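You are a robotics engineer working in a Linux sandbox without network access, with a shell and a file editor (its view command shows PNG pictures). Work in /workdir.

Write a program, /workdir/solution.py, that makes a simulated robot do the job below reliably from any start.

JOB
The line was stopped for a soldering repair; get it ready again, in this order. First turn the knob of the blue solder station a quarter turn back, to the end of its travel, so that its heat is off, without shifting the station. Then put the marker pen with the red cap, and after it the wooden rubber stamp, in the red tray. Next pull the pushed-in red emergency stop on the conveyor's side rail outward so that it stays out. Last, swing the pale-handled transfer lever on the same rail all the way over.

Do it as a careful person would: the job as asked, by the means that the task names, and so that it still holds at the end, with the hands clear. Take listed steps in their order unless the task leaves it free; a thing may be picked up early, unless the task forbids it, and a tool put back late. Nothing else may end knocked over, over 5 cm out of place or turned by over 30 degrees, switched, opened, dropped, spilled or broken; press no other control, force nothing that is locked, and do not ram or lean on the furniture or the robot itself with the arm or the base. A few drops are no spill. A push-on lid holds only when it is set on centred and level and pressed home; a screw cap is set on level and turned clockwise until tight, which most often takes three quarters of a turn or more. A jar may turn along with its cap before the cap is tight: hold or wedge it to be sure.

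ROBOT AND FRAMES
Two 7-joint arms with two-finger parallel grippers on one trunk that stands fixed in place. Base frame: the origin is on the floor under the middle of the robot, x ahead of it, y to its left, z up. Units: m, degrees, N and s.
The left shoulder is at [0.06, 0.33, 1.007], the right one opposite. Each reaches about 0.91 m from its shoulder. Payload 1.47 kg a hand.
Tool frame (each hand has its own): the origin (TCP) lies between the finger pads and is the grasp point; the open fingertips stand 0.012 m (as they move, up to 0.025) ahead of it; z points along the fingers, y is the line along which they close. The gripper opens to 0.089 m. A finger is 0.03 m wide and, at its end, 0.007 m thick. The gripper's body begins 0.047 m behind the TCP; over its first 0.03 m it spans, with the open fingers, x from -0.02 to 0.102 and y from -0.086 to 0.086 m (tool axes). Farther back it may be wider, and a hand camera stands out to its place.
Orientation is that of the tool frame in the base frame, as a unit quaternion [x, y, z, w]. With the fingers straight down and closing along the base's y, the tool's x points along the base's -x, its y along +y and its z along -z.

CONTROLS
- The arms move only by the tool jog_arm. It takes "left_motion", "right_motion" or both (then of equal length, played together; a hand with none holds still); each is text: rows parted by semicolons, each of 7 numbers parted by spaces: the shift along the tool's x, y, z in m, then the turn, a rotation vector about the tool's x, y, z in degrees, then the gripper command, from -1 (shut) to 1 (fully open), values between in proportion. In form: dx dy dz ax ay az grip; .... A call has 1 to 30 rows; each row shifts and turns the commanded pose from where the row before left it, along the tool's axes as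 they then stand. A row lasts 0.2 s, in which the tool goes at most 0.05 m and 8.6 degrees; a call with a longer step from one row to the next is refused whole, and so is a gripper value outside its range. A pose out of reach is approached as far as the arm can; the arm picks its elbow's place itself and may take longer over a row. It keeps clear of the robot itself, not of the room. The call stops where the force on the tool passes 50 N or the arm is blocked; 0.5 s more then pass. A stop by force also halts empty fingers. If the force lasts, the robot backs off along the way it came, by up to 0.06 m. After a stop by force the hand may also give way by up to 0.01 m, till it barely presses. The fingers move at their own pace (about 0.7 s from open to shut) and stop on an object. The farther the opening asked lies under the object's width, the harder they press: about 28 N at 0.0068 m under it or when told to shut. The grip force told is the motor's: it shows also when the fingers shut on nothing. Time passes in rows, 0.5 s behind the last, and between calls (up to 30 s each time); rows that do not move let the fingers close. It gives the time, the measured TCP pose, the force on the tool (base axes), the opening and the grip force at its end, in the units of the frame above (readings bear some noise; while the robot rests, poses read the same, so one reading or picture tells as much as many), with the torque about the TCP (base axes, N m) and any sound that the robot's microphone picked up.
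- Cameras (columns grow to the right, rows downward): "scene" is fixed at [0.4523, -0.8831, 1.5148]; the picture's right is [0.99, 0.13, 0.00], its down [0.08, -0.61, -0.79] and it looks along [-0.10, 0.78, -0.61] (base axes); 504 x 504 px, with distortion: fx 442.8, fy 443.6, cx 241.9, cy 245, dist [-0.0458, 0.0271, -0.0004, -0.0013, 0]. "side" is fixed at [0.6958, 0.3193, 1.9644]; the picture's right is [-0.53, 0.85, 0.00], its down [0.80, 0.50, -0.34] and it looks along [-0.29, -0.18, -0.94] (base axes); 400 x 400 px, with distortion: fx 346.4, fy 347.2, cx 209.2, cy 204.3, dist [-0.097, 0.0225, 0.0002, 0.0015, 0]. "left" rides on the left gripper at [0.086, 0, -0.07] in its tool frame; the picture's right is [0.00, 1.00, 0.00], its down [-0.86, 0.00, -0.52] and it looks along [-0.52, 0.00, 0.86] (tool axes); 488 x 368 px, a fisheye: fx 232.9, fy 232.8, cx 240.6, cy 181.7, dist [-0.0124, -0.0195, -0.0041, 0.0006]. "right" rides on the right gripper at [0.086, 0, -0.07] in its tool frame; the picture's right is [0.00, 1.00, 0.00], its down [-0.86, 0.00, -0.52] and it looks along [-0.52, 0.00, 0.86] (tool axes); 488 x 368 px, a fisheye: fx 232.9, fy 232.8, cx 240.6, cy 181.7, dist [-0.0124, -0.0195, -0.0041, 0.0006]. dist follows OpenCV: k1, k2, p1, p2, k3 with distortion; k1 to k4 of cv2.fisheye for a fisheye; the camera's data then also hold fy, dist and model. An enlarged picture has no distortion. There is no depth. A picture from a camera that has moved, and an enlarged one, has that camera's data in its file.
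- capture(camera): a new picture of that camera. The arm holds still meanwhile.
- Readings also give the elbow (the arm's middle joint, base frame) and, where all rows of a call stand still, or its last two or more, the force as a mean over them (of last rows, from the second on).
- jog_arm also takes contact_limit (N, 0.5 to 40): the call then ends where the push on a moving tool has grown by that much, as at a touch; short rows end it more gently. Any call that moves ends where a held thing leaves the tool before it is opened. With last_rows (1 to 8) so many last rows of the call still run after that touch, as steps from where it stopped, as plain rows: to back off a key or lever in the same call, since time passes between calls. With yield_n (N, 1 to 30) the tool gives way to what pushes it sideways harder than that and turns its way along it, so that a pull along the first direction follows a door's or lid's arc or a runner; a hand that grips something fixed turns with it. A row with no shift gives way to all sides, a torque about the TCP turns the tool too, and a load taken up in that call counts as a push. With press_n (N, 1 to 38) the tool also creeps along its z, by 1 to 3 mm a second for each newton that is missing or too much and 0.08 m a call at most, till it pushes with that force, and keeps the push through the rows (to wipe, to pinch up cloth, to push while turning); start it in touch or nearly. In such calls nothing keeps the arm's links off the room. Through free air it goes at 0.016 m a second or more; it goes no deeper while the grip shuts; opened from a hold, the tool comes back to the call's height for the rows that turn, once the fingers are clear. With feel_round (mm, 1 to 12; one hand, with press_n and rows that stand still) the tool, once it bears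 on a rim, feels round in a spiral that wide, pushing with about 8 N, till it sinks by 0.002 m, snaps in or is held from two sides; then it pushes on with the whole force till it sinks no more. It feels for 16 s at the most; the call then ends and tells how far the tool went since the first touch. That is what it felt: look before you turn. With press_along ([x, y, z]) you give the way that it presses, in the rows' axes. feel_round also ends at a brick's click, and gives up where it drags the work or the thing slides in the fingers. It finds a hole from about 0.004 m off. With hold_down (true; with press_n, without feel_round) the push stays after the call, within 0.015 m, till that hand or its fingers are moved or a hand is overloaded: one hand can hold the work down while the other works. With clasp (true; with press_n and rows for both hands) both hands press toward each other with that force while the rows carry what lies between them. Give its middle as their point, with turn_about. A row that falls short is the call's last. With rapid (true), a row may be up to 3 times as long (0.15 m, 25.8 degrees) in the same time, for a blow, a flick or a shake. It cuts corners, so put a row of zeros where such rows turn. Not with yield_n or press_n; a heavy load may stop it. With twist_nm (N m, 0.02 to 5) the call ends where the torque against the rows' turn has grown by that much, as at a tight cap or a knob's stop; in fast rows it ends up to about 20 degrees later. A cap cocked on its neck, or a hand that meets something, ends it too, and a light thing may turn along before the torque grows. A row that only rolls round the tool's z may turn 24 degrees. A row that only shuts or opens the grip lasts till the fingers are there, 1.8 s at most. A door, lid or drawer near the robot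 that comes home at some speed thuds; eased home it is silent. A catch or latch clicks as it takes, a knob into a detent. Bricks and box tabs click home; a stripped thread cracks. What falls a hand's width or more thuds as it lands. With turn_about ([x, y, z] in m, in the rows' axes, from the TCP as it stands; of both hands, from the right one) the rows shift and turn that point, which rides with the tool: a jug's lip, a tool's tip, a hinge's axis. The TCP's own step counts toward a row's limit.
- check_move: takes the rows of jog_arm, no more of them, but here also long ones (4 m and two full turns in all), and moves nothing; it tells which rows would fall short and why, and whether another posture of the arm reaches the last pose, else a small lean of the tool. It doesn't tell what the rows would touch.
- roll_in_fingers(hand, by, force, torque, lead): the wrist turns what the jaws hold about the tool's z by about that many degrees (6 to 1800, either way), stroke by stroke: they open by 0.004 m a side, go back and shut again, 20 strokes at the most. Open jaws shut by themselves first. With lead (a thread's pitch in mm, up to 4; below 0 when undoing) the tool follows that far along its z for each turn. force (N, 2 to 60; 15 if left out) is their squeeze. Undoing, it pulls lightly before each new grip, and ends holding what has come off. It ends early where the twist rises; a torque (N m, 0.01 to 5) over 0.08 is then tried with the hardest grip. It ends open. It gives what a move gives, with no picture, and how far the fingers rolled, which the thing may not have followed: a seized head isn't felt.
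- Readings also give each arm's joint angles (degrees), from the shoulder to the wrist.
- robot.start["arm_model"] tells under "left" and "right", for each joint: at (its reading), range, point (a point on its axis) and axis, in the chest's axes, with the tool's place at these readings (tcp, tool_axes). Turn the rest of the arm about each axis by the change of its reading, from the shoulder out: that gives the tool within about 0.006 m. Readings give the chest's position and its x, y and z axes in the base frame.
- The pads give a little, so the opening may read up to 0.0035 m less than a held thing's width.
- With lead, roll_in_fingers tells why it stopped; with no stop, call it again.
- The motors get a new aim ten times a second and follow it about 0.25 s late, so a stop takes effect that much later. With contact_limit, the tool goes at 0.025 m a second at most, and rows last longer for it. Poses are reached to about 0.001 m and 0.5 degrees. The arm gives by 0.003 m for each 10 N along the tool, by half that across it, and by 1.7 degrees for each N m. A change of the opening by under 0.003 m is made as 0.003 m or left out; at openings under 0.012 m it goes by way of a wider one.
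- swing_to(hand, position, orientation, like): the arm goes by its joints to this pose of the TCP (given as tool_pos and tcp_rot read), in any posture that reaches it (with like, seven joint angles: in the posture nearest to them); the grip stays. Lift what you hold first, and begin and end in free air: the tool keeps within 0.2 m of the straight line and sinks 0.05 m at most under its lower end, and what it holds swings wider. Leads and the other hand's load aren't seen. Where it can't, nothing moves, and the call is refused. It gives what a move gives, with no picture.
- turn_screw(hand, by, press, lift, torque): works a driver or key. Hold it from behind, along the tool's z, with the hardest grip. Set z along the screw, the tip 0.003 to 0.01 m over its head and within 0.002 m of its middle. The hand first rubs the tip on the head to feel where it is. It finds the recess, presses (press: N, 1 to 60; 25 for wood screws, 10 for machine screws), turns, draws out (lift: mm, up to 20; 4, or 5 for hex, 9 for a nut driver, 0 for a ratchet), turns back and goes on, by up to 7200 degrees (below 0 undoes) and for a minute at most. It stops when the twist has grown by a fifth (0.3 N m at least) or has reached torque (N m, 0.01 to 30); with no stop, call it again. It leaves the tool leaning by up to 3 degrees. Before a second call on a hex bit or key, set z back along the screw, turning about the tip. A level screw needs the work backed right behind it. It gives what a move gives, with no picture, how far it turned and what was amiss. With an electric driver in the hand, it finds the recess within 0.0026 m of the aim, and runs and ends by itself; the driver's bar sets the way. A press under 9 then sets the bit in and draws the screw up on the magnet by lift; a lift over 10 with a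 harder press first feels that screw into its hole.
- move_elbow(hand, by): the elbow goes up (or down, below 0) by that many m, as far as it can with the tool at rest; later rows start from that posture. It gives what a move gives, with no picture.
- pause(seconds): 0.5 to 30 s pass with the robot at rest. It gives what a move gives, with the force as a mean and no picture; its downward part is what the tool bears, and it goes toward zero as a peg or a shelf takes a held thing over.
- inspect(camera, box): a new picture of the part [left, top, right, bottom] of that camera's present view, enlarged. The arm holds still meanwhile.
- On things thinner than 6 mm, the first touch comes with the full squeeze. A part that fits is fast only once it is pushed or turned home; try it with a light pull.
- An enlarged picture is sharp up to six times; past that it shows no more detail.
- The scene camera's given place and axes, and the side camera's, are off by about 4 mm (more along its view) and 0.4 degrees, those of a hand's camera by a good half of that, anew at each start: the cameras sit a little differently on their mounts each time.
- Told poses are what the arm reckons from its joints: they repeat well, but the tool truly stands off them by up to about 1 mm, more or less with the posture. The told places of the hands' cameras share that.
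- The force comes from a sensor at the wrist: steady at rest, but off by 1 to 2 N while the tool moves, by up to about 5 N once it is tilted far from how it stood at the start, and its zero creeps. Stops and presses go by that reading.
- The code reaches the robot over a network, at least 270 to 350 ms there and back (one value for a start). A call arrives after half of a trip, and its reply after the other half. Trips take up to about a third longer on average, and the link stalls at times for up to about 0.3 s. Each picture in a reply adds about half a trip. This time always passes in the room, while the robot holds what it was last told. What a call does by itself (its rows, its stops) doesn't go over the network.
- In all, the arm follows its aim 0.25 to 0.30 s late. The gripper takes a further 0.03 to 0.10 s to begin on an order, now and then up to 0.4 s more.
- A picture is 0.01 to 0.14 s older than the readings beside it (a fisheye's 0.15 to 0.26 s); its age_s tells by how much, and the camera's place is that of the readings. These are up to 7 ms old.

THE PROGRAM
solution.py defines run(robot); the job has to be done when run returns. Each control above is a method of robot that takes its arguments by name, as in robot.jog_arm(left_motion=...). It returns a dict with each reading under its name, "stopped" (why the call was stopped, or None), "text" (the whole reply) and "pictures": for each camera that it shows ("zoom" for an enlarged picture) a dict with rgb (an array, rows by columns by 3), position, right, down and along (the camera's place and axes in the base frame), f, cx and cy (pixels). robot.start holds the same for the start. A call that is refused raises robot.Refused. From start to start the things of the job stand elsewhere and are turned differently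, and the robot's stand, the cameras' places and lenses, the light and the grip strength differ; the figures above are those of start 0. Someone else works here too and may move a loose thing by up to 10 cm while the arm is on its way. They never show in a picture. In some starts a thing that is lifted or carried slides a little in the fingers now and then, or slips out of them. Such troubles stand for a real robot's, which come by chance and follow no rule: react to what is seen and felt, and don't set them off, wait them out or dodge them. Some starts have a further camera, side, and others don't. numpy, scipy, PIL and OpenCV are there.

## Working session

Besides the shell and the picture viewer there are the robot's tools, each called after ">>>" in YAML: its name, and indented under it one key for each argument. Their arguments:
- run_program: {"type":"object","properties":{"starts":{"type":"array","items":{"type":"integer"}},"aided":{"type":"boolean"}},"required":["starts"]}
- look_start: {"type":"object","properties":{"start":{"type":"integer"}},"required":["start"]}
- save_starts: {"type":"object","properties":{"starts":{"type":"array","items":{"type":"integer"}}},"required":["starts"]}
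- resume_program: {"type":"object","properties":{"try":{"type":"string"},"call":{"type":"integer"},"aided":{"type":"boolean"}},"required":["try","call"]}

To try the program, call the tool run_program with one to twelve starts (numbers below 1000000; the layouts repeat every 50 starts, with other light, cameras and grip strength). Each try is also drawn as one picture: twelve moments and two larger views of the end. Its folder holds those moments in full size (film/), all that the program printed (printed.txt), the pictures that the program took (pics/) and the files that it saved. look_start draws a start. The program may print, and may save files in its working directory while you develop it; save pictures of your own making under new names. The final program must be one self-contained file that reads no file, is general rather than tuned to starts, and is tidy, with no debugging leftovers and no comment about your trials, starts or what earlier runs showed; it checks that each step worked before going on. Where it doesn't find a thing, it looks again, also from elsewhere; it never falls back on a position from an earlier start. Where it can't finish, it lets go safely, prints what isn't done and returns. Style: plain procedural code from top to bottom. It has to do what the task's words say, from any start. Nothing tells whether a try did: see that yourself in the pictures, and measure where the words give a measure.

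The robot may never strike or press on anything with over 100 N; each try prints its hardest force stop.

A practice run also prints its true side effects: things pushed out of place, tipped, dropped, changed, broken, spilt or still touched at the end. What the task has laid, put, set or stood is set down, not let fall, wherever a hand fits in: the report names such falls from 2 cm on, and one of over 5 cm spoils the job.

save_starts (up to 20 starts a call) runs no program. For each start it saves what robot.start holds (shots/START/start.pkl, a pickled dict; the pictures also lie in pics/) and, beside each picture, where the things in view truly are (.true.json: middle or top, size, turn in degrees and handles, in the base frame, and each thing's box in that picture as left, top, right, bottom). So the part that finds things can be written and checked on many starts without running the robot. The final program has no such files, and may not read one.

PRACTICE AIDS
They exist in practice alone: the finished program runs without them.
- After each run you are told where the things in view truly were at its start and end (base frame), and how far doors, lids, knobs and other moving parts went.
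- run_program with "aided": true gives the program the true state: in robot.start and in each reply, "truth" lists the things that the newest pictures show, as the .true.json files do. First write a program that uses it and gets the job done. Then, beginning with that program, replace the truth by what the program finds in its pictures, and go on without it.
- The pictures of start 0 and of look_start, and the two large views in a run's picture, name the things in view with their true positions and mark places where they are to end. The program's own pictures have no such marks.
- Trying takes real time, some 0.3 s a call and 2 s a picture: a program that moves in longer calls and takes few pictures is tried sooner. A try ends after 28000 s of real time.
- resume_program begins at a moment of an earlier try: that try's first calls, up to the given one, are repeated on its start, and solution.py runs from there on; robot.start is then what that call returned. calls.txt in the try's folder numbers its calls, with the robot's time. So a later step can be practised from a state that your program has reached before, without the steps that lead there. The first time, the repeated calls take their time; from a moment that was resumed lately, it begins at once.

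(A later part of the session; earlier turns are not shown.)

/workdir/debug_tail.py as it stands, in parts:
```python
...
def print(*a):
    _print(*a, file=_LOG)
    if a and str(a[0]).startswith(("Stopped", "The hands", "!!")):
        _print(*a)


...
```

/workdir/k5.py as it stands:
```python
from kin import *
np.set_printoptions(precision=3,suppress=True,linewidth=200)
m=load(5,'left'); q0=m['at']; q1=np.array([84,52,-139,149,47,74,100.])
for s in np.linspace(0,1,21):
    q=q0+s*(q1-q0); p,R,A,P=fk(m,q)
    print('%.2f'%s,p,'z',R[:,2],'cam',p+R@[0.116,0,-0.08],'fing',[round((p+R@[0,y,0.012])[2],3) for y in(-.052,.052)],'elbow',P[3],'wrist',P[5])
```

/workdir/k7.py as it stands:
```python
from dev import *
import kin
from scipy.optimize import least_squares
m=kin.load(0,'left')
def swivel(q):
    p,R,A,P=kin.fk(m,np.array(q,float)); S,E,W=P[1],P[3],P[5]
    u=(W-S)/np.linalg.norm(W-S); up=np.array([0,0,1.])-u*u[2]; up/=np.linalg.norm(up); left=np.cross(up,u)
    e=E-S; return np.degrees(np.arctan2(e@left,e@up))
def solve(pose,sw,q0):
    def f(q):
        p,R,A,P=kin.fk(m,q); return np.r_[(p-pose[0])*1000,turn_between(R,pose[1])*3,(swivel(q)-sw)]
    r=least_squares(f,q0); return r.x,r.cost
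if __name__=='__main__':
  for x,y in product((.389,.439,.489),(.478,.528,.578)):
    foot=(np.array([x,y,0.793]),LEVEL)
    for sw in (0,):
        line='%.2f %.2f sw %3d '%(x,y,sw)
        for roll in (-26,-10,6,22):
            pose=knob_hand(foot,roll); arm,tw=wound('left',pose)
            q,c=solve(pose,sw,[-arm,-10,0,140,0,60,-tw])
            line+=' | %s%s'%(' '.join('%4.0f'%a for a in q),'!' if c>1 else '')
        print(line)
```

```bash
cd /workdir && for s in 0 2 3 5 7 9 11 13; do echo "== $s"; sed -n '/Done: marker/,$p' runs/012_start$s/log.txt | grep "INJECTED\|set_fingers<pick\|lower<\|let_go\|STOPPED.*close_in\|close_in.*STOPPED\|spot stamp\|NUDGES\|IN HAND\|reach<withdraw<deliver" | sed 's/J\[[^]]*\]//; s/STOPPED.*TRUTH/STOP/; s/STOPPED.*/STOP/; s/<put_[a-z_]*//g; s/ t *[0-9.]* l jog_a r[0-9]*//; s/F\[[^]]*\]//' | grep -v "spot stamp.*like 0\.[89]" | cut -c1-175; done
```

```text
== 0
 22 close_in<pick p[0.4739, 0.1326, 0.7851]  w0.0836  STOP
 24 set_fingers<pick p[0.4735, 0.1325, 0.7932]  w0.0622  TRUTH stamp=[[0.484, 0.13, 0.804], 78.0, 0]
   INJECTED DROP at row 11
 26 set_fingers<let_go p[0.6959, 0.2304, 0.8632]  w0.0729 
 34 set_fingers<pick p[0.6231, 0.1962, 0.8282]  w0.0314  TRUTH stamp=[[0.625, 0.195, 0.804], 92.0, 0]
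   INJECTED DROP at row 6
 36 set_fingers<let_go p[0.7157, 0.2497, 0.8985]  w0.0440 
       spot stamp None
 46 close_in<pick p[0.5854, 0.1077, 0.7829]  w0.0888  STOP
 48 set_fingers<pick p[0.5857, 0.1076, 0.7898]  w0.0770  TRUTH stamp=[[0.585, 0.104, 0.781], -110.0, 91]
   INJECTED DROP at row 9
 50 set_fingers<let_go p[0.6381, 0.147, 0.8635]  w0.0888 
 57 close_in<pick p[0.6118, 0.1267, 0.7847]  w0.0840  STOP
 59 set_fingers<pick p[0.6114, 0.1271, 0.7935]  w0.0622  TRUTH stamp=[[0.591, 0.135, 0.781], -111.0, 90]
 61 set_fingers<let_go p[0.6257, 0.1378, 0.8636]  w0.0729 
 68 close_in<pick p[0.6439, 0.098, 0.7847]  w0.0840  STOP
 70 set_fingers<pick p[0.643, 0.0979, 0.793]  w0.0622  TRUTH stamp=[[0.627, 0.114, 0.781], -137.0, 90]
       look IN HAND off by (tool axes) [-0.6  0.4 -1.5] yaw -98 vs -97.0 tilt 90
 73 lower<deliver p[0.8426, 0.2913, 0.8098]  w0.0622  TRUTH stamp=[[0.82, 0.296, 0.798], -97.0, 90]
 74 lower<deliver p[0.8432, 0.291, 0.8018]  w0.0622  STOP pen=[[0.807, 0.252, 0.778], 129.0, 18] stamp=[[0.821, 0.295, 0.79], -97.0, 90]
 75 set_fingers<let_go p[0.8432, 0.2911, 0.8018]  w0.0729  TRUTH pen=[[0.809, 0.254, 0.777], 131.0, 54] stamp=[[0.822, 0.297, 0.785], -100.0, 90]
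== 2
 28 close_in<pick p[0.4963, 0.1803, 0.7863]  w0.0840  STOP
 30 set_fingers<pick p[0.4959, 0.1801, 0.7946]  w0.0619 
   INJECTED DROP at row 8
 32 set_fingers<let_go p[0.6387, 0.1875, 0.8736]  w0.0733  TRUTH stamp=[[0.569, 0.178, 0.803], 12.0, 0]
 40 set_fingers<pick p[0.5671, 0.1794, 0.8284]  w0.0315  TRUTH stamp=[[0.569, 0.179, 0.804], 12.0, 0]
   INJECTED DROP at row 11
 42 set_fingers<let_go p[0.767, 0.2153, 0.898]  w0.0441  TRUTH stamp=[[0.679, 0.271, 0.781], 73.0, 90]
       spot stamp None
 52 close_in<pick p[0.6585, 0.2783, 0.7898]  w0.0548  STOP
 54 set_fingers<pick p[0.6582, 0.2784, 0.7948]  w0.0315  TRUTH stamp=[[0.68, 0.271, 0.781], 72.0, 90]
   INJECTED DROP at row 19
 56 set_fingers<let_go p[0.7456, 0.2681, 0.8952]  w0.0441 
 63 close_in<pick p[0.7192, 0.2046, 0.7948]  w0.0888  STOP
 65 set_fingers<pick p[0.7189, 0.2044, 0.8012]  w0.0777 
       look IN HAND off by (tool axes) [ 0.7 -0.8 -3. ] yaw 75 vs 71.0 tilt 107
 68 lower<deliver p[0.8465, 0.236, 0.8211]  w0.0777  TRUTH stamp=[[0.851, 0.235, 0.807], 70.0, 107]
 69 lower<deliver p[0.847, 0.236, 0.8079]  w0.0777  STOP stamp=[[0.852, 0.235, 0.794], 70.0, 107]
 70 set_fingers<let_go p[0.8461, 0.2359, 0.808]  w0.0888  TRUTH stamp=[[0.85, 0.238, 0.792], 42.0, 107]
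== 3
 37 close_in<pick p[0.5001, 0.125, 0.7913]  w0.0557  STOP
 39 set_fingers<pick p[0.5004, 0.1246, 0.7958]  w0.0319  TRUTH stamp=[[0.511, 0.114, 0.804], 138.0, 0]
   INJECTED DROP at row 10
 41 set_fingers<let_go p[0.572, 0.2572, 0.8655]  w0.0427  TRUTH stamp=[[0.482, 0.291, 0.781], -96.0, 90]
 48 close_in<pick p[0.5054, 0.2516, 0.794]  w0.0319  STOP
 50 set_fingers<pick p[0.5054, 0.2518, 0.796]  w0.0173  TRUTH stamp=[[0.479, 0.291, 0.781], -96.0, 90]
   INJECTED DROP at row 10
 52 set_fingers<let_go p[0.5042, 0.2523, 0.9527]  w0.0329  TRUTH stamp=[[0.473, 0.282, 0.781], -100.0, 90]
 60 set_fingers<pick p[0.4715, 0.2824, 0.7825]  w0.0768  TRUTH stamp=[[0.471, 0.282, 0.781], -98.0, 90]
   INJECTED DROP at row 14
 62 set_fingers<let_go p[0.6285, 0.4503, 0.9342]  w0.0888 
       spot stamp [0.6039 0.4441 0.794 ] yaw 73.0 LYING err [ 5.9 39.1] like 0.78
       spot stamp [0.6141 0.4375 0.794 ] yaw 61.0 LYING err [16.1 32.5] like 0.78
 68 close_in<pick p[0.5837, 0.3802, 0.7915]  w0.0547  STOP
 70 set_fingers<pick p[0.5834, 0.3805, 0.796]  w0.0317  TRUTH stamp=[[0.598, 0.406, 0.789], 162.0, 107]
       look IN HAND off by (tool axes) [ 1.8  0.8 -1.4] yaw -170 vs 86.0 tilt 76
 73 lower<deliver p[0.6887, 0.5157, 0.839]  w0.0312  TRUTH stamp=[[0.71, 0.519, 0.818], 86.0, 76]
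 74 lower<deliver p[0.6888, 0.5163, 0.82]  w0.0307  STOP pen=[[0.715, 0.485, 0.777], -178.0, 36] tray=[[0.718, 0.495, 0.79], -19.0, 0] stamp=[[0.711, 0.519, 0.804], 94.0, 87]
 75 set_fingers<let_go p[0.6888, 0.5165, 0.8204]  w0.0444  TRUTH pen=[[0.715, 0.475, 0.778], -180.0, 18] stamp=[[0.706, 0.521, 0.785], 89.0, 90]
== 5
 32 close_in<pick p[0.4925, 0.0416, 0.7919]  w0.0545  STOP
 34 set_fingers<pick p[0.492, 0.042, 0.7964]  w0.0319  TRUTH stamp=[[0.499, 0.054, 0.803], 61.0, 0]
   INJECTED DROP at row 7
 36 set_fingers<let_go p[0.6143, 0.112, 0.8662]  w0.0429  TRUTH stamp=[[0.521, 0.104, 0.803], 106.0, 0]
 43 close_in<pick p[0.5095, 0.1015, 0.7856]  w0.0841  STOP
 45 set_fingers<pick p[0.5094, 0.1019, 0.7948]  w0.0621  TRUTH stamp=[[0.521, 0.105, 0.803], 106.0, 0]
   INJECTED DROP at row 6
 47 set_fingers<let_go p[0.5935, 0.1098, 0.8644]  w0.0728  TRUTH stamp=[[0.492, 0.102, 0.781], 81.0, 90]
       spot stamp None
 57 close_in<pick p[0.5191, 0.0983, 0.7819]  w0.0841  STOP
 59 set_fingers<pick p[0.5193, 0.0988, 0.7901]  w0.0621  TRUTH stamp=[[0.492, 0.103, 0.781], 81.0, 90]
   INJECTED DROP at row 4
 61 set_fingers<let_go p[0.5691, 0.0926, 0.8605]  w0.0728 
 68 close_in<pick p[0.4817, 0.0522, 0.794]  w0.0316  STOP
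 70 set_fingers<pick p[0.4814, 0.0522, 0.7961]  w0.0168  TRUTH stamp=[[0.484, 0.099, 0.781], 46.0, 90]
       look IN HAND off by (tool axes) [-1.  -1.9  0.2] yaw 36 vs 35.0 tilt 90
 73 lower<deliver p[0.7048, 0.0504, 0.8338]  w0.0168  STOP pen=[[0.663, 0.081, 0.778], -5.0, 2] stamp=[[0.71, 0.091, 0.806], 35.0, 90]
 74 reach<withdraw<deliver p[0.6809, 0.0326, 0.9354]  w0.0168  TRUTH pen=[[0.662, 0.08, 0.778], -5.0, 0] stamp=[[0.686, 0.073, 0.907], 35.0, 90]
       look IN HAND off by (tool axes) [-1.  -2.5  0.8] yaw 35 vs 36.0 tilt 90
       look IN HAND off by (tool axes) [-1.2 -2.   0.5] yaw -24 vs -24.0 tilt 90
 78 lower<deliver p[0.6116, 0.0957, 0.8315]  w0.0168  STOP pen=[[0.662, 0.08, 0.778], -5.0, 4] stamp=[[0.653, 0.11, 0.808], -24.0, 90]
 79 reach<withdraw<deliver p[0.565, 0.1173, 0.9346]  w0.0168  TRUTH pen=[[0.662, 0.08, 0.778], -5.0, 0] stamp=[[0.607, 0.131, 0.912], -24.0, 90]
       look IN HAND off by (tool axes) [-0.9 -1.3  1.2] yaw -24 vs -24.0 tilt 90
       look IN HAND off by (tool axes) [-1.4 -1.3  0.1] yaw 36 vs 36.0 tilt 90
 83 lower<deliver p[0.6439, 0.0742, 0.8409]  w0.0168  TRUTH stamp=[[0.652, 0.118, 0.818], 36.0, 90]
 84 lower<deliver p[0.643, 0.0743, 0.8229]  w0.0168  STOP pen=[[0.662, 0.08, 0.778], -5.0, 1] stamp=[[0.652, 0.118, 0.8], 36.0, 90]
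 85 set_fingers<let_go p[0.643, 0.0743, 0.8229]  w0.0328  TRUTH pen=[[0.661, 0.069, 0.777], -4.0, 54] stamp=[[0.651, 0.114, 0.789], 37.0, 101]
== 7
 32 set_fingers<pick p[0.431, 0.001, 0.8299]  w0.0313  TRUTH stamp=[[0.432, -0.001, 0.803], -8.0, 0]
   INJECTED DROP at row 14
 34 set_fingers<let_go p[0.524, 0.0861, 0.8993]  w0.0435 
 42 set_fingers<pick p[0.505, 0.0737, 0.8299]  w0.0316  TRUTH stamp=[[0.507, 0.074, 0.804], 44.0, 0]
   INJECTED DROP at row 5
 44 set_fingers<let_go p[0.5266, 0.0883, 0.8998]  w0.0441 
 51 close_in<pick p[0.4988, 0.0682, 0.7921]  w0.0536  STOP
 53 set_fingers<pick p[0.4978, 0.0679, 0.7965]  w0.0319  TRUTH stamp=[[0.507, 0.077, 0.804], 45.0, 0]
   INJECTED DROP at row 6
 55 set_fingers<let_go p[0.5865, 0.1402, 0.866]  w0.0429 
       spot stamp None
 66 close_in<pick p[0.5089, 0.046, 0.7941]  w0.0319  STOP
 68 set_fingers<pick p[0.509, 0.0463, 0.7963]  w0.0171 
       look IN HAND off by (tool axes) [ 0.9  1.2 -0.6] yaw 27 vs 27.0 tilt 90
 71 lower<deliver p[0.5928, 0.1594, 0.8289]  w0.0171  TRUTH stamp=[[0.633, 0.147, 0.802], 28.0, 90]
 72 lower<deliver p[0.5933, 0.1592, 0.8209]  w0.0168  STOP stamp=[[0.634, 0.146, 0.795], 28.0, 90]
 73 set_fingers<let_go p[0.5925, 0.1589, 0.8211]  w0.0328  TRUTH stamp=[[0.631, 0.147, 0.785], 24.0, 90]
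== 9
 28 set_fingers<pick p[0.4958, 0.1036, 0.8298]  w0.0308  TRUTH stamp=[[0.496, 0.104, 0.804], 76.0, 0]
   INJECTED DROP at row 6
 30 set_fingers<let_go p[0.5554, 0.1437, 0.8998]  w0.0441 
 37 close_in<pick p[0.4816, 0.1214, 0.7794]  w0.0840  STOP
 39 set_fingers<pick p[0.4809, 0.1213, 0.7882]  w0.0619  TRUTH stamp=[[0.452, 0.126, 0.781], 81.0, 90]
   INJECTED DROP at row 15
 41 set_fingers<let_go p[0.6157, 0.2146, 0.8615]  w0.0728 
 49 close_in<pick p[0.5125, 0.242, 0.7775]  w0.0889  STOP
 51 set_fingers<pick p[0.513, 0.2417, 0.7847]  w0.0766  TRUTH stamp=[[0.513, 0.243, 0.781], -76.0, 90]
   INJECTED DROP at row 7
 53 set_fingers<let_go p[0.5399, 0.2351, 0.8601]  w0.0889 
 60 close_in<pick p[0.5274, 0.2656, 0.7837]  w0.0836  STOP
 62 set_fingers<pick p[0.5267, 0.266, 0.7918]  w0.0619 
 64 set_fingers<let_go p[0.5308, 0.2628, 0.8638]  w0.0728 
 71 close_in<pick p[0.5209, 0.2291, 0.7873]  w0.0549  STOP
 73 set_fingers<pick p[0.5204, 0.2291, 0.7924]  w0.0315  TRUTH stamp=[[0.53, 0.247, 0.781], -28.0, 90]
       look IN HAND off by (tool axes) [-0.5  0.1  0.7] yaw 7 vs 8.0 tilt 60
 76 lower<deliver p[0.6778, 0.2181, 0.8285]  w0.0315  TRUTH stamp=[[0.677, 0.23, 0.808], 7.0, 60]
 77 lower<deliver p[0.6779, 0.2179, 0.8194]  w0.0315  STOP stamp=[[0.677, 0.23, 0.801], 7.0, 63]
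 78 set_fingers<let_go p[0.678, 0.2178, 0.8202]  w0.0441  TRUTH stamp=[[0.678, 0.222, 0.785], 7.0, 90]
== 11
 27 close_in<pick p[0.6172, 0.155, 0.7829]  w0.0835  STOP
 29 set_fingers<pick p[0.6168, 0.155, 0.7917]  w0.0620  TRUTH stamp=[[0.619, 0.167, 0.804], -7.0, 0]
   INJECTED DROP at row 8
 31 set_fingers<let_go p[0.6506, 0.2002, 0.8615]  w0.0729 
 38 close_in<pick p[0.6294, 0.1742, 0.7833]  w0.0839  STOP
 40 set_fingers<pick p[0.6293, 0.1736, 0.7916]  w0.0620  TRUTH stamp=[[0.634, 0.185, 0.804], -18.0, 0]
   INJECTED DROP at row 9
 42 set_fingers<let_go p[0.6747, 0.2333, 0.8613]  w0.0729 
       spot stamp None
 52 close_in<pick p[0.6684, 0.0817, 0.7806]  w0.0889  STOP
 54 set_fingers<pick p[0.6689, 0.0811, 0.7877]  w0.0772  TRUTH stamp=[[0.67, 0.08, 0.781], 117.0, 90]
   INJECTED DROP at row 8
 56 set_fingers<let_go p[0.727, 0.2465, 0.8652]  w0.0889 
 63 close_in<pick p[0.6527, 0.1635, 0.7897]  w0.0554  STOP
 65 set_fingers<pick p[0.6522, 0.1636, 0.7946]  w0.0316  TRUTH stamp=[[0.682, 0.17, 0.781], 100.0, 90]
       look IN HAND off by (tool axes) [-0.5 -0.1 -4. ] yaw 124 vs 123.0 tilt 60
 68 lower<deliver p[0.7504, 0.3268, 0.8361]  w0.0316  TRUTH stamp=[[0.766, 0.338, 0.81], 123.0, 60]
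 69 lower<deliver p[0.7507, 0.3267, 0.8032]  w0.0316  TRUTH stamp=[[0.768, 0.339, 0.786], 123.0, 89]
 70 set_fingers<let_go p[0.7506, 0.3266, 0.8021]  w0.0441  TRUTH pen=[[0.703, 0.344, 0.777], -122.0, 54] stamp=[[0.768, 0.339, 0.785], 124.0, 90]
== 13
 38 close_in<pick p[0.4901, 0.1759, 0.785]  w0.0845  STOP
 40 set_fingers<pick p[0.4903, 0.1761, 0.7939]  w0.0620  TRUTH stamp=[[0.502, 0.176, 0.804], 94.0, 0]
   INJECTED DROP at row 12
 42 set_fingers<let_go p[0.6545, 0.2813, 0.8632]  w0.0729 
 49 close_in<pick p[0.6038, 0.2508, 0.7852]  w0.0842  STOP
 51 set_fingers<pick p[0.6034, 0.2511, 0.7935]  w0.0620  TRUTH stamp=[[0.611, 0.258, 0.804], 136.0, 0]
   INJECTED DROP at row 17
 53 set_fingers<let_go p[0.7174, 0.3385, 0.8635]  w0.0733 
```

```bash
cd /workdir && grep " l \(jog_a\|swing\)" runs/012_start15/log.txt | sed 's/STOPPED.*//; s/TRUTH.*//; s/<put_[a-z_]*//g; s/ t *[0-9.]* l//; s/F\[[^]]*\] w[0-9.]*//' | grep -v set_fing | sed -n '1,32p' | cut -c1-140; cat > k9.py <<'E'
import re,glob,sys,ast
import numpy as np
for f in sorted(glob.glob('runs/%s*/log.txt'%sys.argv[1])):
    for h in 'lr':
        J=[(int(l.split()[0]),ast.literal_eval(re.search(r'J(\[.*?\])',l)[1])) for l in open(f) if re.search(r' %s (jog_a|swing) '%h,l) and 'knob' not in l and 'switch_heat' not in l]
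        if not J: continue
        A=np.array([j for _,j in J]); bad=[n for n,j in J if max(abs(j[0]),abs(j[2]),abs(j[4]),abs(j[6]))>=170]
        if h=='l' or bad: print(f[5:-8],h,'min',A.min(0),'max',A.max(0),'at limit:',bad[:8])
E
python k9.py 01
```

```text
  2 swing r1 swing p[0.5232, 0.2057, 1.0644]  J[-23, -26, 34, 133, 24, 40, -17] 
  5 swing r1 swing<find p[0.5232, 0.2055, 1.0648]  J[-23, -26, 34, 133, 24, 40, -17]
  7 swing r1 swing<find p[0.4428, 0.0081, 1.0644]  J[38, -8, 2, 114, 0, 59, 0]
  9 jog_a r14 travel<pick p[0.3688, 0.1807, 0.9211]  J[37, -22, -10, 146, -5, 56, -54]
 11 jog_a r6 travel<pick p[0.368, 0.1792, 0.8413]  J[37, -12, -11, 153, -4, 39, -55]
 13 jog_a r18 close_in<pick p[0.3683, 0.1811, 0.7889]  J[37, -3, -11, 155, -2, 28, -57] 
 14 jog_a r1 close_in<pick p[0.3682, 0.1812, 0.7923]  J[37, -4, -11, 155, -2, 29, -57]
 16 jog_a r23 travel<deliver p[0.7236, 0.1812, 0.862]  J[22, 51, -17, 61, 14, 70, -13] 
 18 jog_a r3 reach<withdraw<deliver p[0.724, 0.1809, 0.9343]  J[20, 50, -17, 50, 13, 82, -11] 
 20 jog_a r9 travel<deliver p[0.7115, 0.144, 0.862]  J[22, 49, -11, 62, 9, 69, -35] 
 22 jog_a r15 lower<deliver p[0.7118, 0.1448, 0.8041]  J[23, 53, -12, 66, 12, 62, -36] 
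 23 jog_a r8 lower<deliver p[0.7119, 0.1452, 0.7963]  J[23, 54, -12, 66, 12, 62, -36] 
 25 jog_a r5 reach<withdraw p[0.7122, 0.1454, 0.9153]  J[22, 48, -12, 56, 10, 77, -35]
 27 jog_a r17 travel<pick p[0.3862, 0.1194, 0.9005]  J[36, -23, -6, 161, 56, 22, -86]
 29 jog_a r7 travel<pick p[0.4057, 0.0764, 0.8355]  J[44, -2, -8, 150, 89, 17, -115]
 31 jog_a r19 close_in<pick p[0.417, 0.0504, 0.7916]  J[45, 10, -7, 142, 103, 19, -129] 
 32 jog_a r1 close_in<pick p[0.4168, 0.0504, 0.7958]  J[45, 9, -7, 142, 102, 19, -127]
 34 jog_a r13 travel<deliver p[0.5181, 0.0987, 0.8661]  J[46, 9, -8, 137, 78, -5, -69] 
 36 jog_a r3 reach<withdraw p[0.4868, 0.1152, 0.9149]  J[25, -8, 3, 153, 5, 0, -5]
 38 jog_a r5 travel<pick p[0.4461, 0.1342, 0.9004]  J[49, -16, -21, 161, 17, -2, -26]
 40 jog_a r7 travel<pick p[0.4843, 0.1063, 0.835]  J[153, -13, -122, 153, 24, -17, -33]
 42 jog_a r19 close_in<pick p[0.508, 0.0891, 0.7916]  J[171, -26, -137, 145, 30, -24, -41] 
 43 jog_a r1 close_in<pick p[0.5081, 0.0895, 0.7965]  J[170, -25, -137, 145, 30, -23, -41]
 45 jog_a r10 travel<deliver p[0.5672, 0.1194, 0.8666]  J[158, -46, -107, 118, 84, -53, -86] 
 47 jog_a r3 reach<withdraw p[0.5323, 0.1258, 0.9151]  J[150, -39, -96, 123, 92, -54, -89]
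 49 jog_a r6 travel<pick p[0.4487, 0.1246, 0.9001]  J[137, -36, -81, 142, 89, -52, -79]
 51 jog_a r7 travel<pick p[0.4925, 0.1085, 0.8352]  J[156, -41, -105, 137, 74, -51, -69]
 53 jog_a r19 close_in<pick p[0.521, 0.1026, 0.7915]  J[161, -48, -114, 133, 64, -50, -69] 
 54 jog_a r1 close_in<pick p[0.5209, 0.1023, 0.7963]  J[160, -47, -114, 133, 65, -50, -69]
 56 jog_a r12 travel<deliver p[0.6395, 0.1589, 0.8667]  J[175, -61, -116, 83, 86, -76, -77] 
 58 jog_a r3 reach<withdraw p[0.6074, 0.1433, 0.9151]  J[174, -56, -111, 87, 90, -80, -76]
 60 jog_a r9 travel<pick p[0.5831, 0.1269, 0.9399]  J[175, -67, -94, 71, 92, -95, -85]
010_start10 l min [ -23  -31 -111   70  -15    2 -147] max [ 63  54  34 142  33  96 111] at limit: []
010_start11 l min [ -45  -26 -108   68  -50   29  -18] max [ 40  53  57 135  32  95 112] at limit: []
010_start12 l min [-152  -62 -137   66   -8    9 -148] max [ 61  23 148 146  61 101 103] at limit: []
010_start19 l min [ -23  -26 -129   68  -40    8 -108] max [ 60  54  34 138  48  98 109] at limit: []
010_start5 l min [ -29  -26  -64   61  -34   34 -154] max [ 39  54  57 136  24  91 130] at limit: []
010_start50 l min [-24 -25 -79  63   1  -2 -96] max [ 17  57  34 158  89  92 118] at limit: []
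010_start51 l min [-98 -28 -78  62 -38   2 -36] max [ 16  61 125 152  31  92 118] at limit: []
010_start52 l min [-107  -50  -23   60   -1   -2 -114] max [ 34  59  43 172  99  92 116] at limit: []
010_start53 l min [-176  -30   90   94   47  108   98] max [-175  -30   90   94   47  108   98] at limit: [21, 22, 23]
010_start54 l min [-23 -26 -99  47 -30  30 -18] max [ 34  50  60 147  24  96 118] at limit: []
010_start54 r min [-34 -47 -46  99 -22  45  55] max [ 32  15  43 173  10  99 171] at limit: [74, 75]
010_start56 l min [ -46  -57 -137   65  -64   -1  -18] max [ 62  62  62 172  39 101 103] at limit: []
010_start57 l min [ -34  -37 -136   67  -28  -29  -98] max [ 61  32  60 165  60 100 103] at limit: []
011_start0 l min [-35 -26 -11  56 -74  -2 -96] max [ 24  52  53 158  86  67  97] at limit: []
011_start1 l min [ -44  -28   -7   52  -39   16 -152] max [ 35  60  73 152  24  86  37] at limit: []
011_start2 l min [ -23  -50  -79   57    0  -11 -115] max [107  70  34 174  87  88 102] at limit: []
011_start3 l min [-46 -26 -24  75 -58 -12 -74] max [ 39  47  50 153  64  80 121] at limit: []
011_start4 l min [-34 -26 -24  53 -74  10 -18] max [ 38  43  51 147  24  94 104] at limit: []
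011_start6 l min [-23 -51 -25  69 -42  -2 -17] max [ 46  56  34 174  24  78  69] at limit: []
011_start7 l min [-49 -26 -23  71 -32  30 -25] max [ 38  50  72 144  24  86  31] at limit: []
011_start8 l min [-124  -25  -24   57  -46   12 -153] max [ 40  63 109 137  24  94  92] at limit: []
012_start0 l min [-143  -32  -18   62   -9  -25 -110] max [ 24  58 148 166  88  66  26] at limit: []
012_start11 l min [-24 -26 -24  46 -85  20 -40] max [ 52  53  46 136  24  91 122] at limit: []
012_start13 l min [ -93  -34  -23   57 -115   12  -40] max [ 38  64  99 166  24  78 128] at limit: []
012_start15 l min [ -23  -73 -137   50   -5  -96 -129] max [176  54  34 161 103  82   0] at limit: [42, 43, 44, 56, 57, 58, 60, 62]
012_start2 l min [ -36  -51  -80   30  -43  -63 -177] max [107  73  82 174 125  60  47] at limit: [41, 42]
012_start3 l min [ -23  -26 -105   46   -2   -6 -128] max [123  80  34 147 118 103  83] at limit: []
012_start5 l min [ -57  -26  -24   53  -82   23 -154] max [ 62  56  81 137  24  96 137] at limit: []
012_start6 l min [-23 -50 -24  68 -15  -2 -18] max [ 39  55  34 174  24  78  24] at limit: []
012_start7 l min [ -24  -26  -25   85  -54    3 -116] max [ 50  35  37 144  86  90 128] at limit: []
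012_start9 l min [ -24  -26  -20   67  -34   24 -107] max [ 38  43  34 142  45  92  94] at limit: []
```

```bash
cd /workdir && cat kin.py k6.py; wc -l k2.py k3.py k4.py k5.py k7.py k8.py; head -30 k8.py
```

```text
import numpy as np,pickle
from scipy.spatial.transform import Rotation as Rot
def rot(a,deg):
    a=np.asarray(a,float); a=a/np.linalg.norm(a); t=np.radians(deg)
    K=np.array([[0,-a[2],a[1]],[a[2],0,-a[0]],[-a[1],a[0],0]])
    return np.eye(3)+np.sin(t)*K+(1-np.cos(t))*K@K
def load(i,h):
    s=pickle.load(open(f'shots/{i}/start.pkl','rb')); m=s['arm_model'][h]
    c=np.array(s['chest position'])
    return dict(at=np.array(m['at']),ax=np.array(m['axis']),pt=np.array(m['point'])+c,tcp=np.array(m['tcp'])+c,R=np.array(m['tool_axes']).T,rng=np.array(m['range']))
def fk(m,q):
    R=np.eye(3);t=np.zeros(3);A=[];P=[]
    for i in range(7):
        A.append(R@m['ax'][i]);P.append(R@m['pt'][i]+t)
        Ri=rot(m['ax'][i],q[i]-m['at'][i]); t=R@(m['pt'][i]-Ri@m['pt'][i])+t; R=R@Ri
    return R@m['tcp']+t,R@m['R'],np.array(A),np.array(P)
def ik(m,p,R,q0,it=60,pull=0.1):
    q=np.array(q0,float); q0=q.copy()
    for k in range(it):
        pp,RR,A,P=fk(m,q)
        e=np.r_[p-pp,0.25*Rot.from_matrix(R@RR.T).as_rotvec()]
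        if np.linalg.norm(e)<2e-4: break
        J=np.vstack([np.cross(A,pp-P).T,0.25*A.T])
        dq=np.degrees(J.T@np.linalg.solve(J@J.T+1e-4*np.eye(6),e))
        dq*=min(1,20/np.abs(dq).max())
        q=np.clip(q+dq,m['rng'][:,0]+1,m['rng'][:,1]-1)
    return q,np.linalg.norm(e)
DOWN=np.diag([-1.,1,-1])
if __name__=='__main__':
    np.set_printoptions(precision=3,suppress=True,linewidth=160)
    m=load(0,'left'); r=load(0,'right')
    print(fk(m,[56.0, -71.8, -89.2, 143.4, -87.4, 52.2, -157.9])[:2])
    for mm in (m,r):
        p,R,A,P=fk(mm,np.zeros(7)); print(p,R,A,P,sep='\n')
    for q4 in (-3,0,10,20,30,60,90,120,140,150,160,170,181):
        q=m['at'].copy();q[3]=q4;P=fk(m,q)[3];print(q4,np.linalg.norm(P[5]-P[1]).round(3),end='; ')
    print()
    for i in range(0,20,3):
        s=pickle.load(open(f'shots/{i}/start.pkl','rb'));print(s['left_joint angles'],s['right_joint angles'])
import re,glob,os,ast,sys,numpy as np,kin
m=kin.load(0,'left')
def swivel(q):
    p,R,A,P=kin.fk(m,np.array(q,float)); S,E,W=P[1],P[3],P[5]
    u=(W-S)/np.linalg.norm(W-S); up=np.array([0,0,1.])-u*u[2]; up/=np.linalg.norm(up); left=np.cross(up,u)
    e=E-S; return np.degrees(np.arctan2(e@left,e@up)),E
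for d in sorted(glob.glob('runs/'+sys.argv[1]+'*')):
    f=d+'/log.txt' if os.path.exists(d+'/log.txt') else d+'/printed.txt'
    t=open(f).read(); k=re.search(r'knob=\[(\[.*?\])',t)[1]
    t=t.split('Done: turn')[0]
    out=[]
    for l in t.split('\n'):
        mm=re.match(r'\s*(\d+) t\s*[\d.]+ l .* J(\[.*?\])',l)
        if mm and 'set_fingers' not in l:
            q=ast.literal_eval(mm[2]); s,E=swivel(q); out.append('%4.0f/%4d/%4d'%(s,q[0],q[6]))
    print(d[5:].ljust(12),k[1:-8].ljust(13),'|'.join(out))
  24 k2.py
  24 k3.py
  28 k4.py
   6 k5.py
  22 k7.py
  13 k8.py
 117 total
from k7 import *
rig=SimpleNamespace(bench=0.765)
for sw in (-60,-75,-90):
  for x,y in ((.389,.478),(.439,.528),(.489,.578),(.389,.578)):
    foot=(np.array([x,y,0.793]),LEVEL)
    line='%.2f %.2f sw %3d '%(x,y,sw)
    for pose in (drawn_up(rig,'left',knob_hand(foot,0,0.17),0.3),knob_hand(foot,22,0.05),knob_hand(foot,-23)):
        q,c=solve(pose,sw,[70,60,-110,140,60,70,100]); E=kin.fk(m,q)[3][3]
        line+=' | %s%s E%s'%(' '.join('%4.0f'%a for a in q),'!' if c>1 else '',E.round(2))
    print(line)
q=np.array([60,50,-88,145,80,58,95.]); print(swivel(q),kin.fk(m,q)[0])
foot=(np.array([.439,.528,0.793]),LEVEL); p=drawn_up(rig,'left',knob_hand(foot,0,0.17),0.3)
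q2=kin.ik(m,*p,q)[0]; print(q2,swivel(q2))
```

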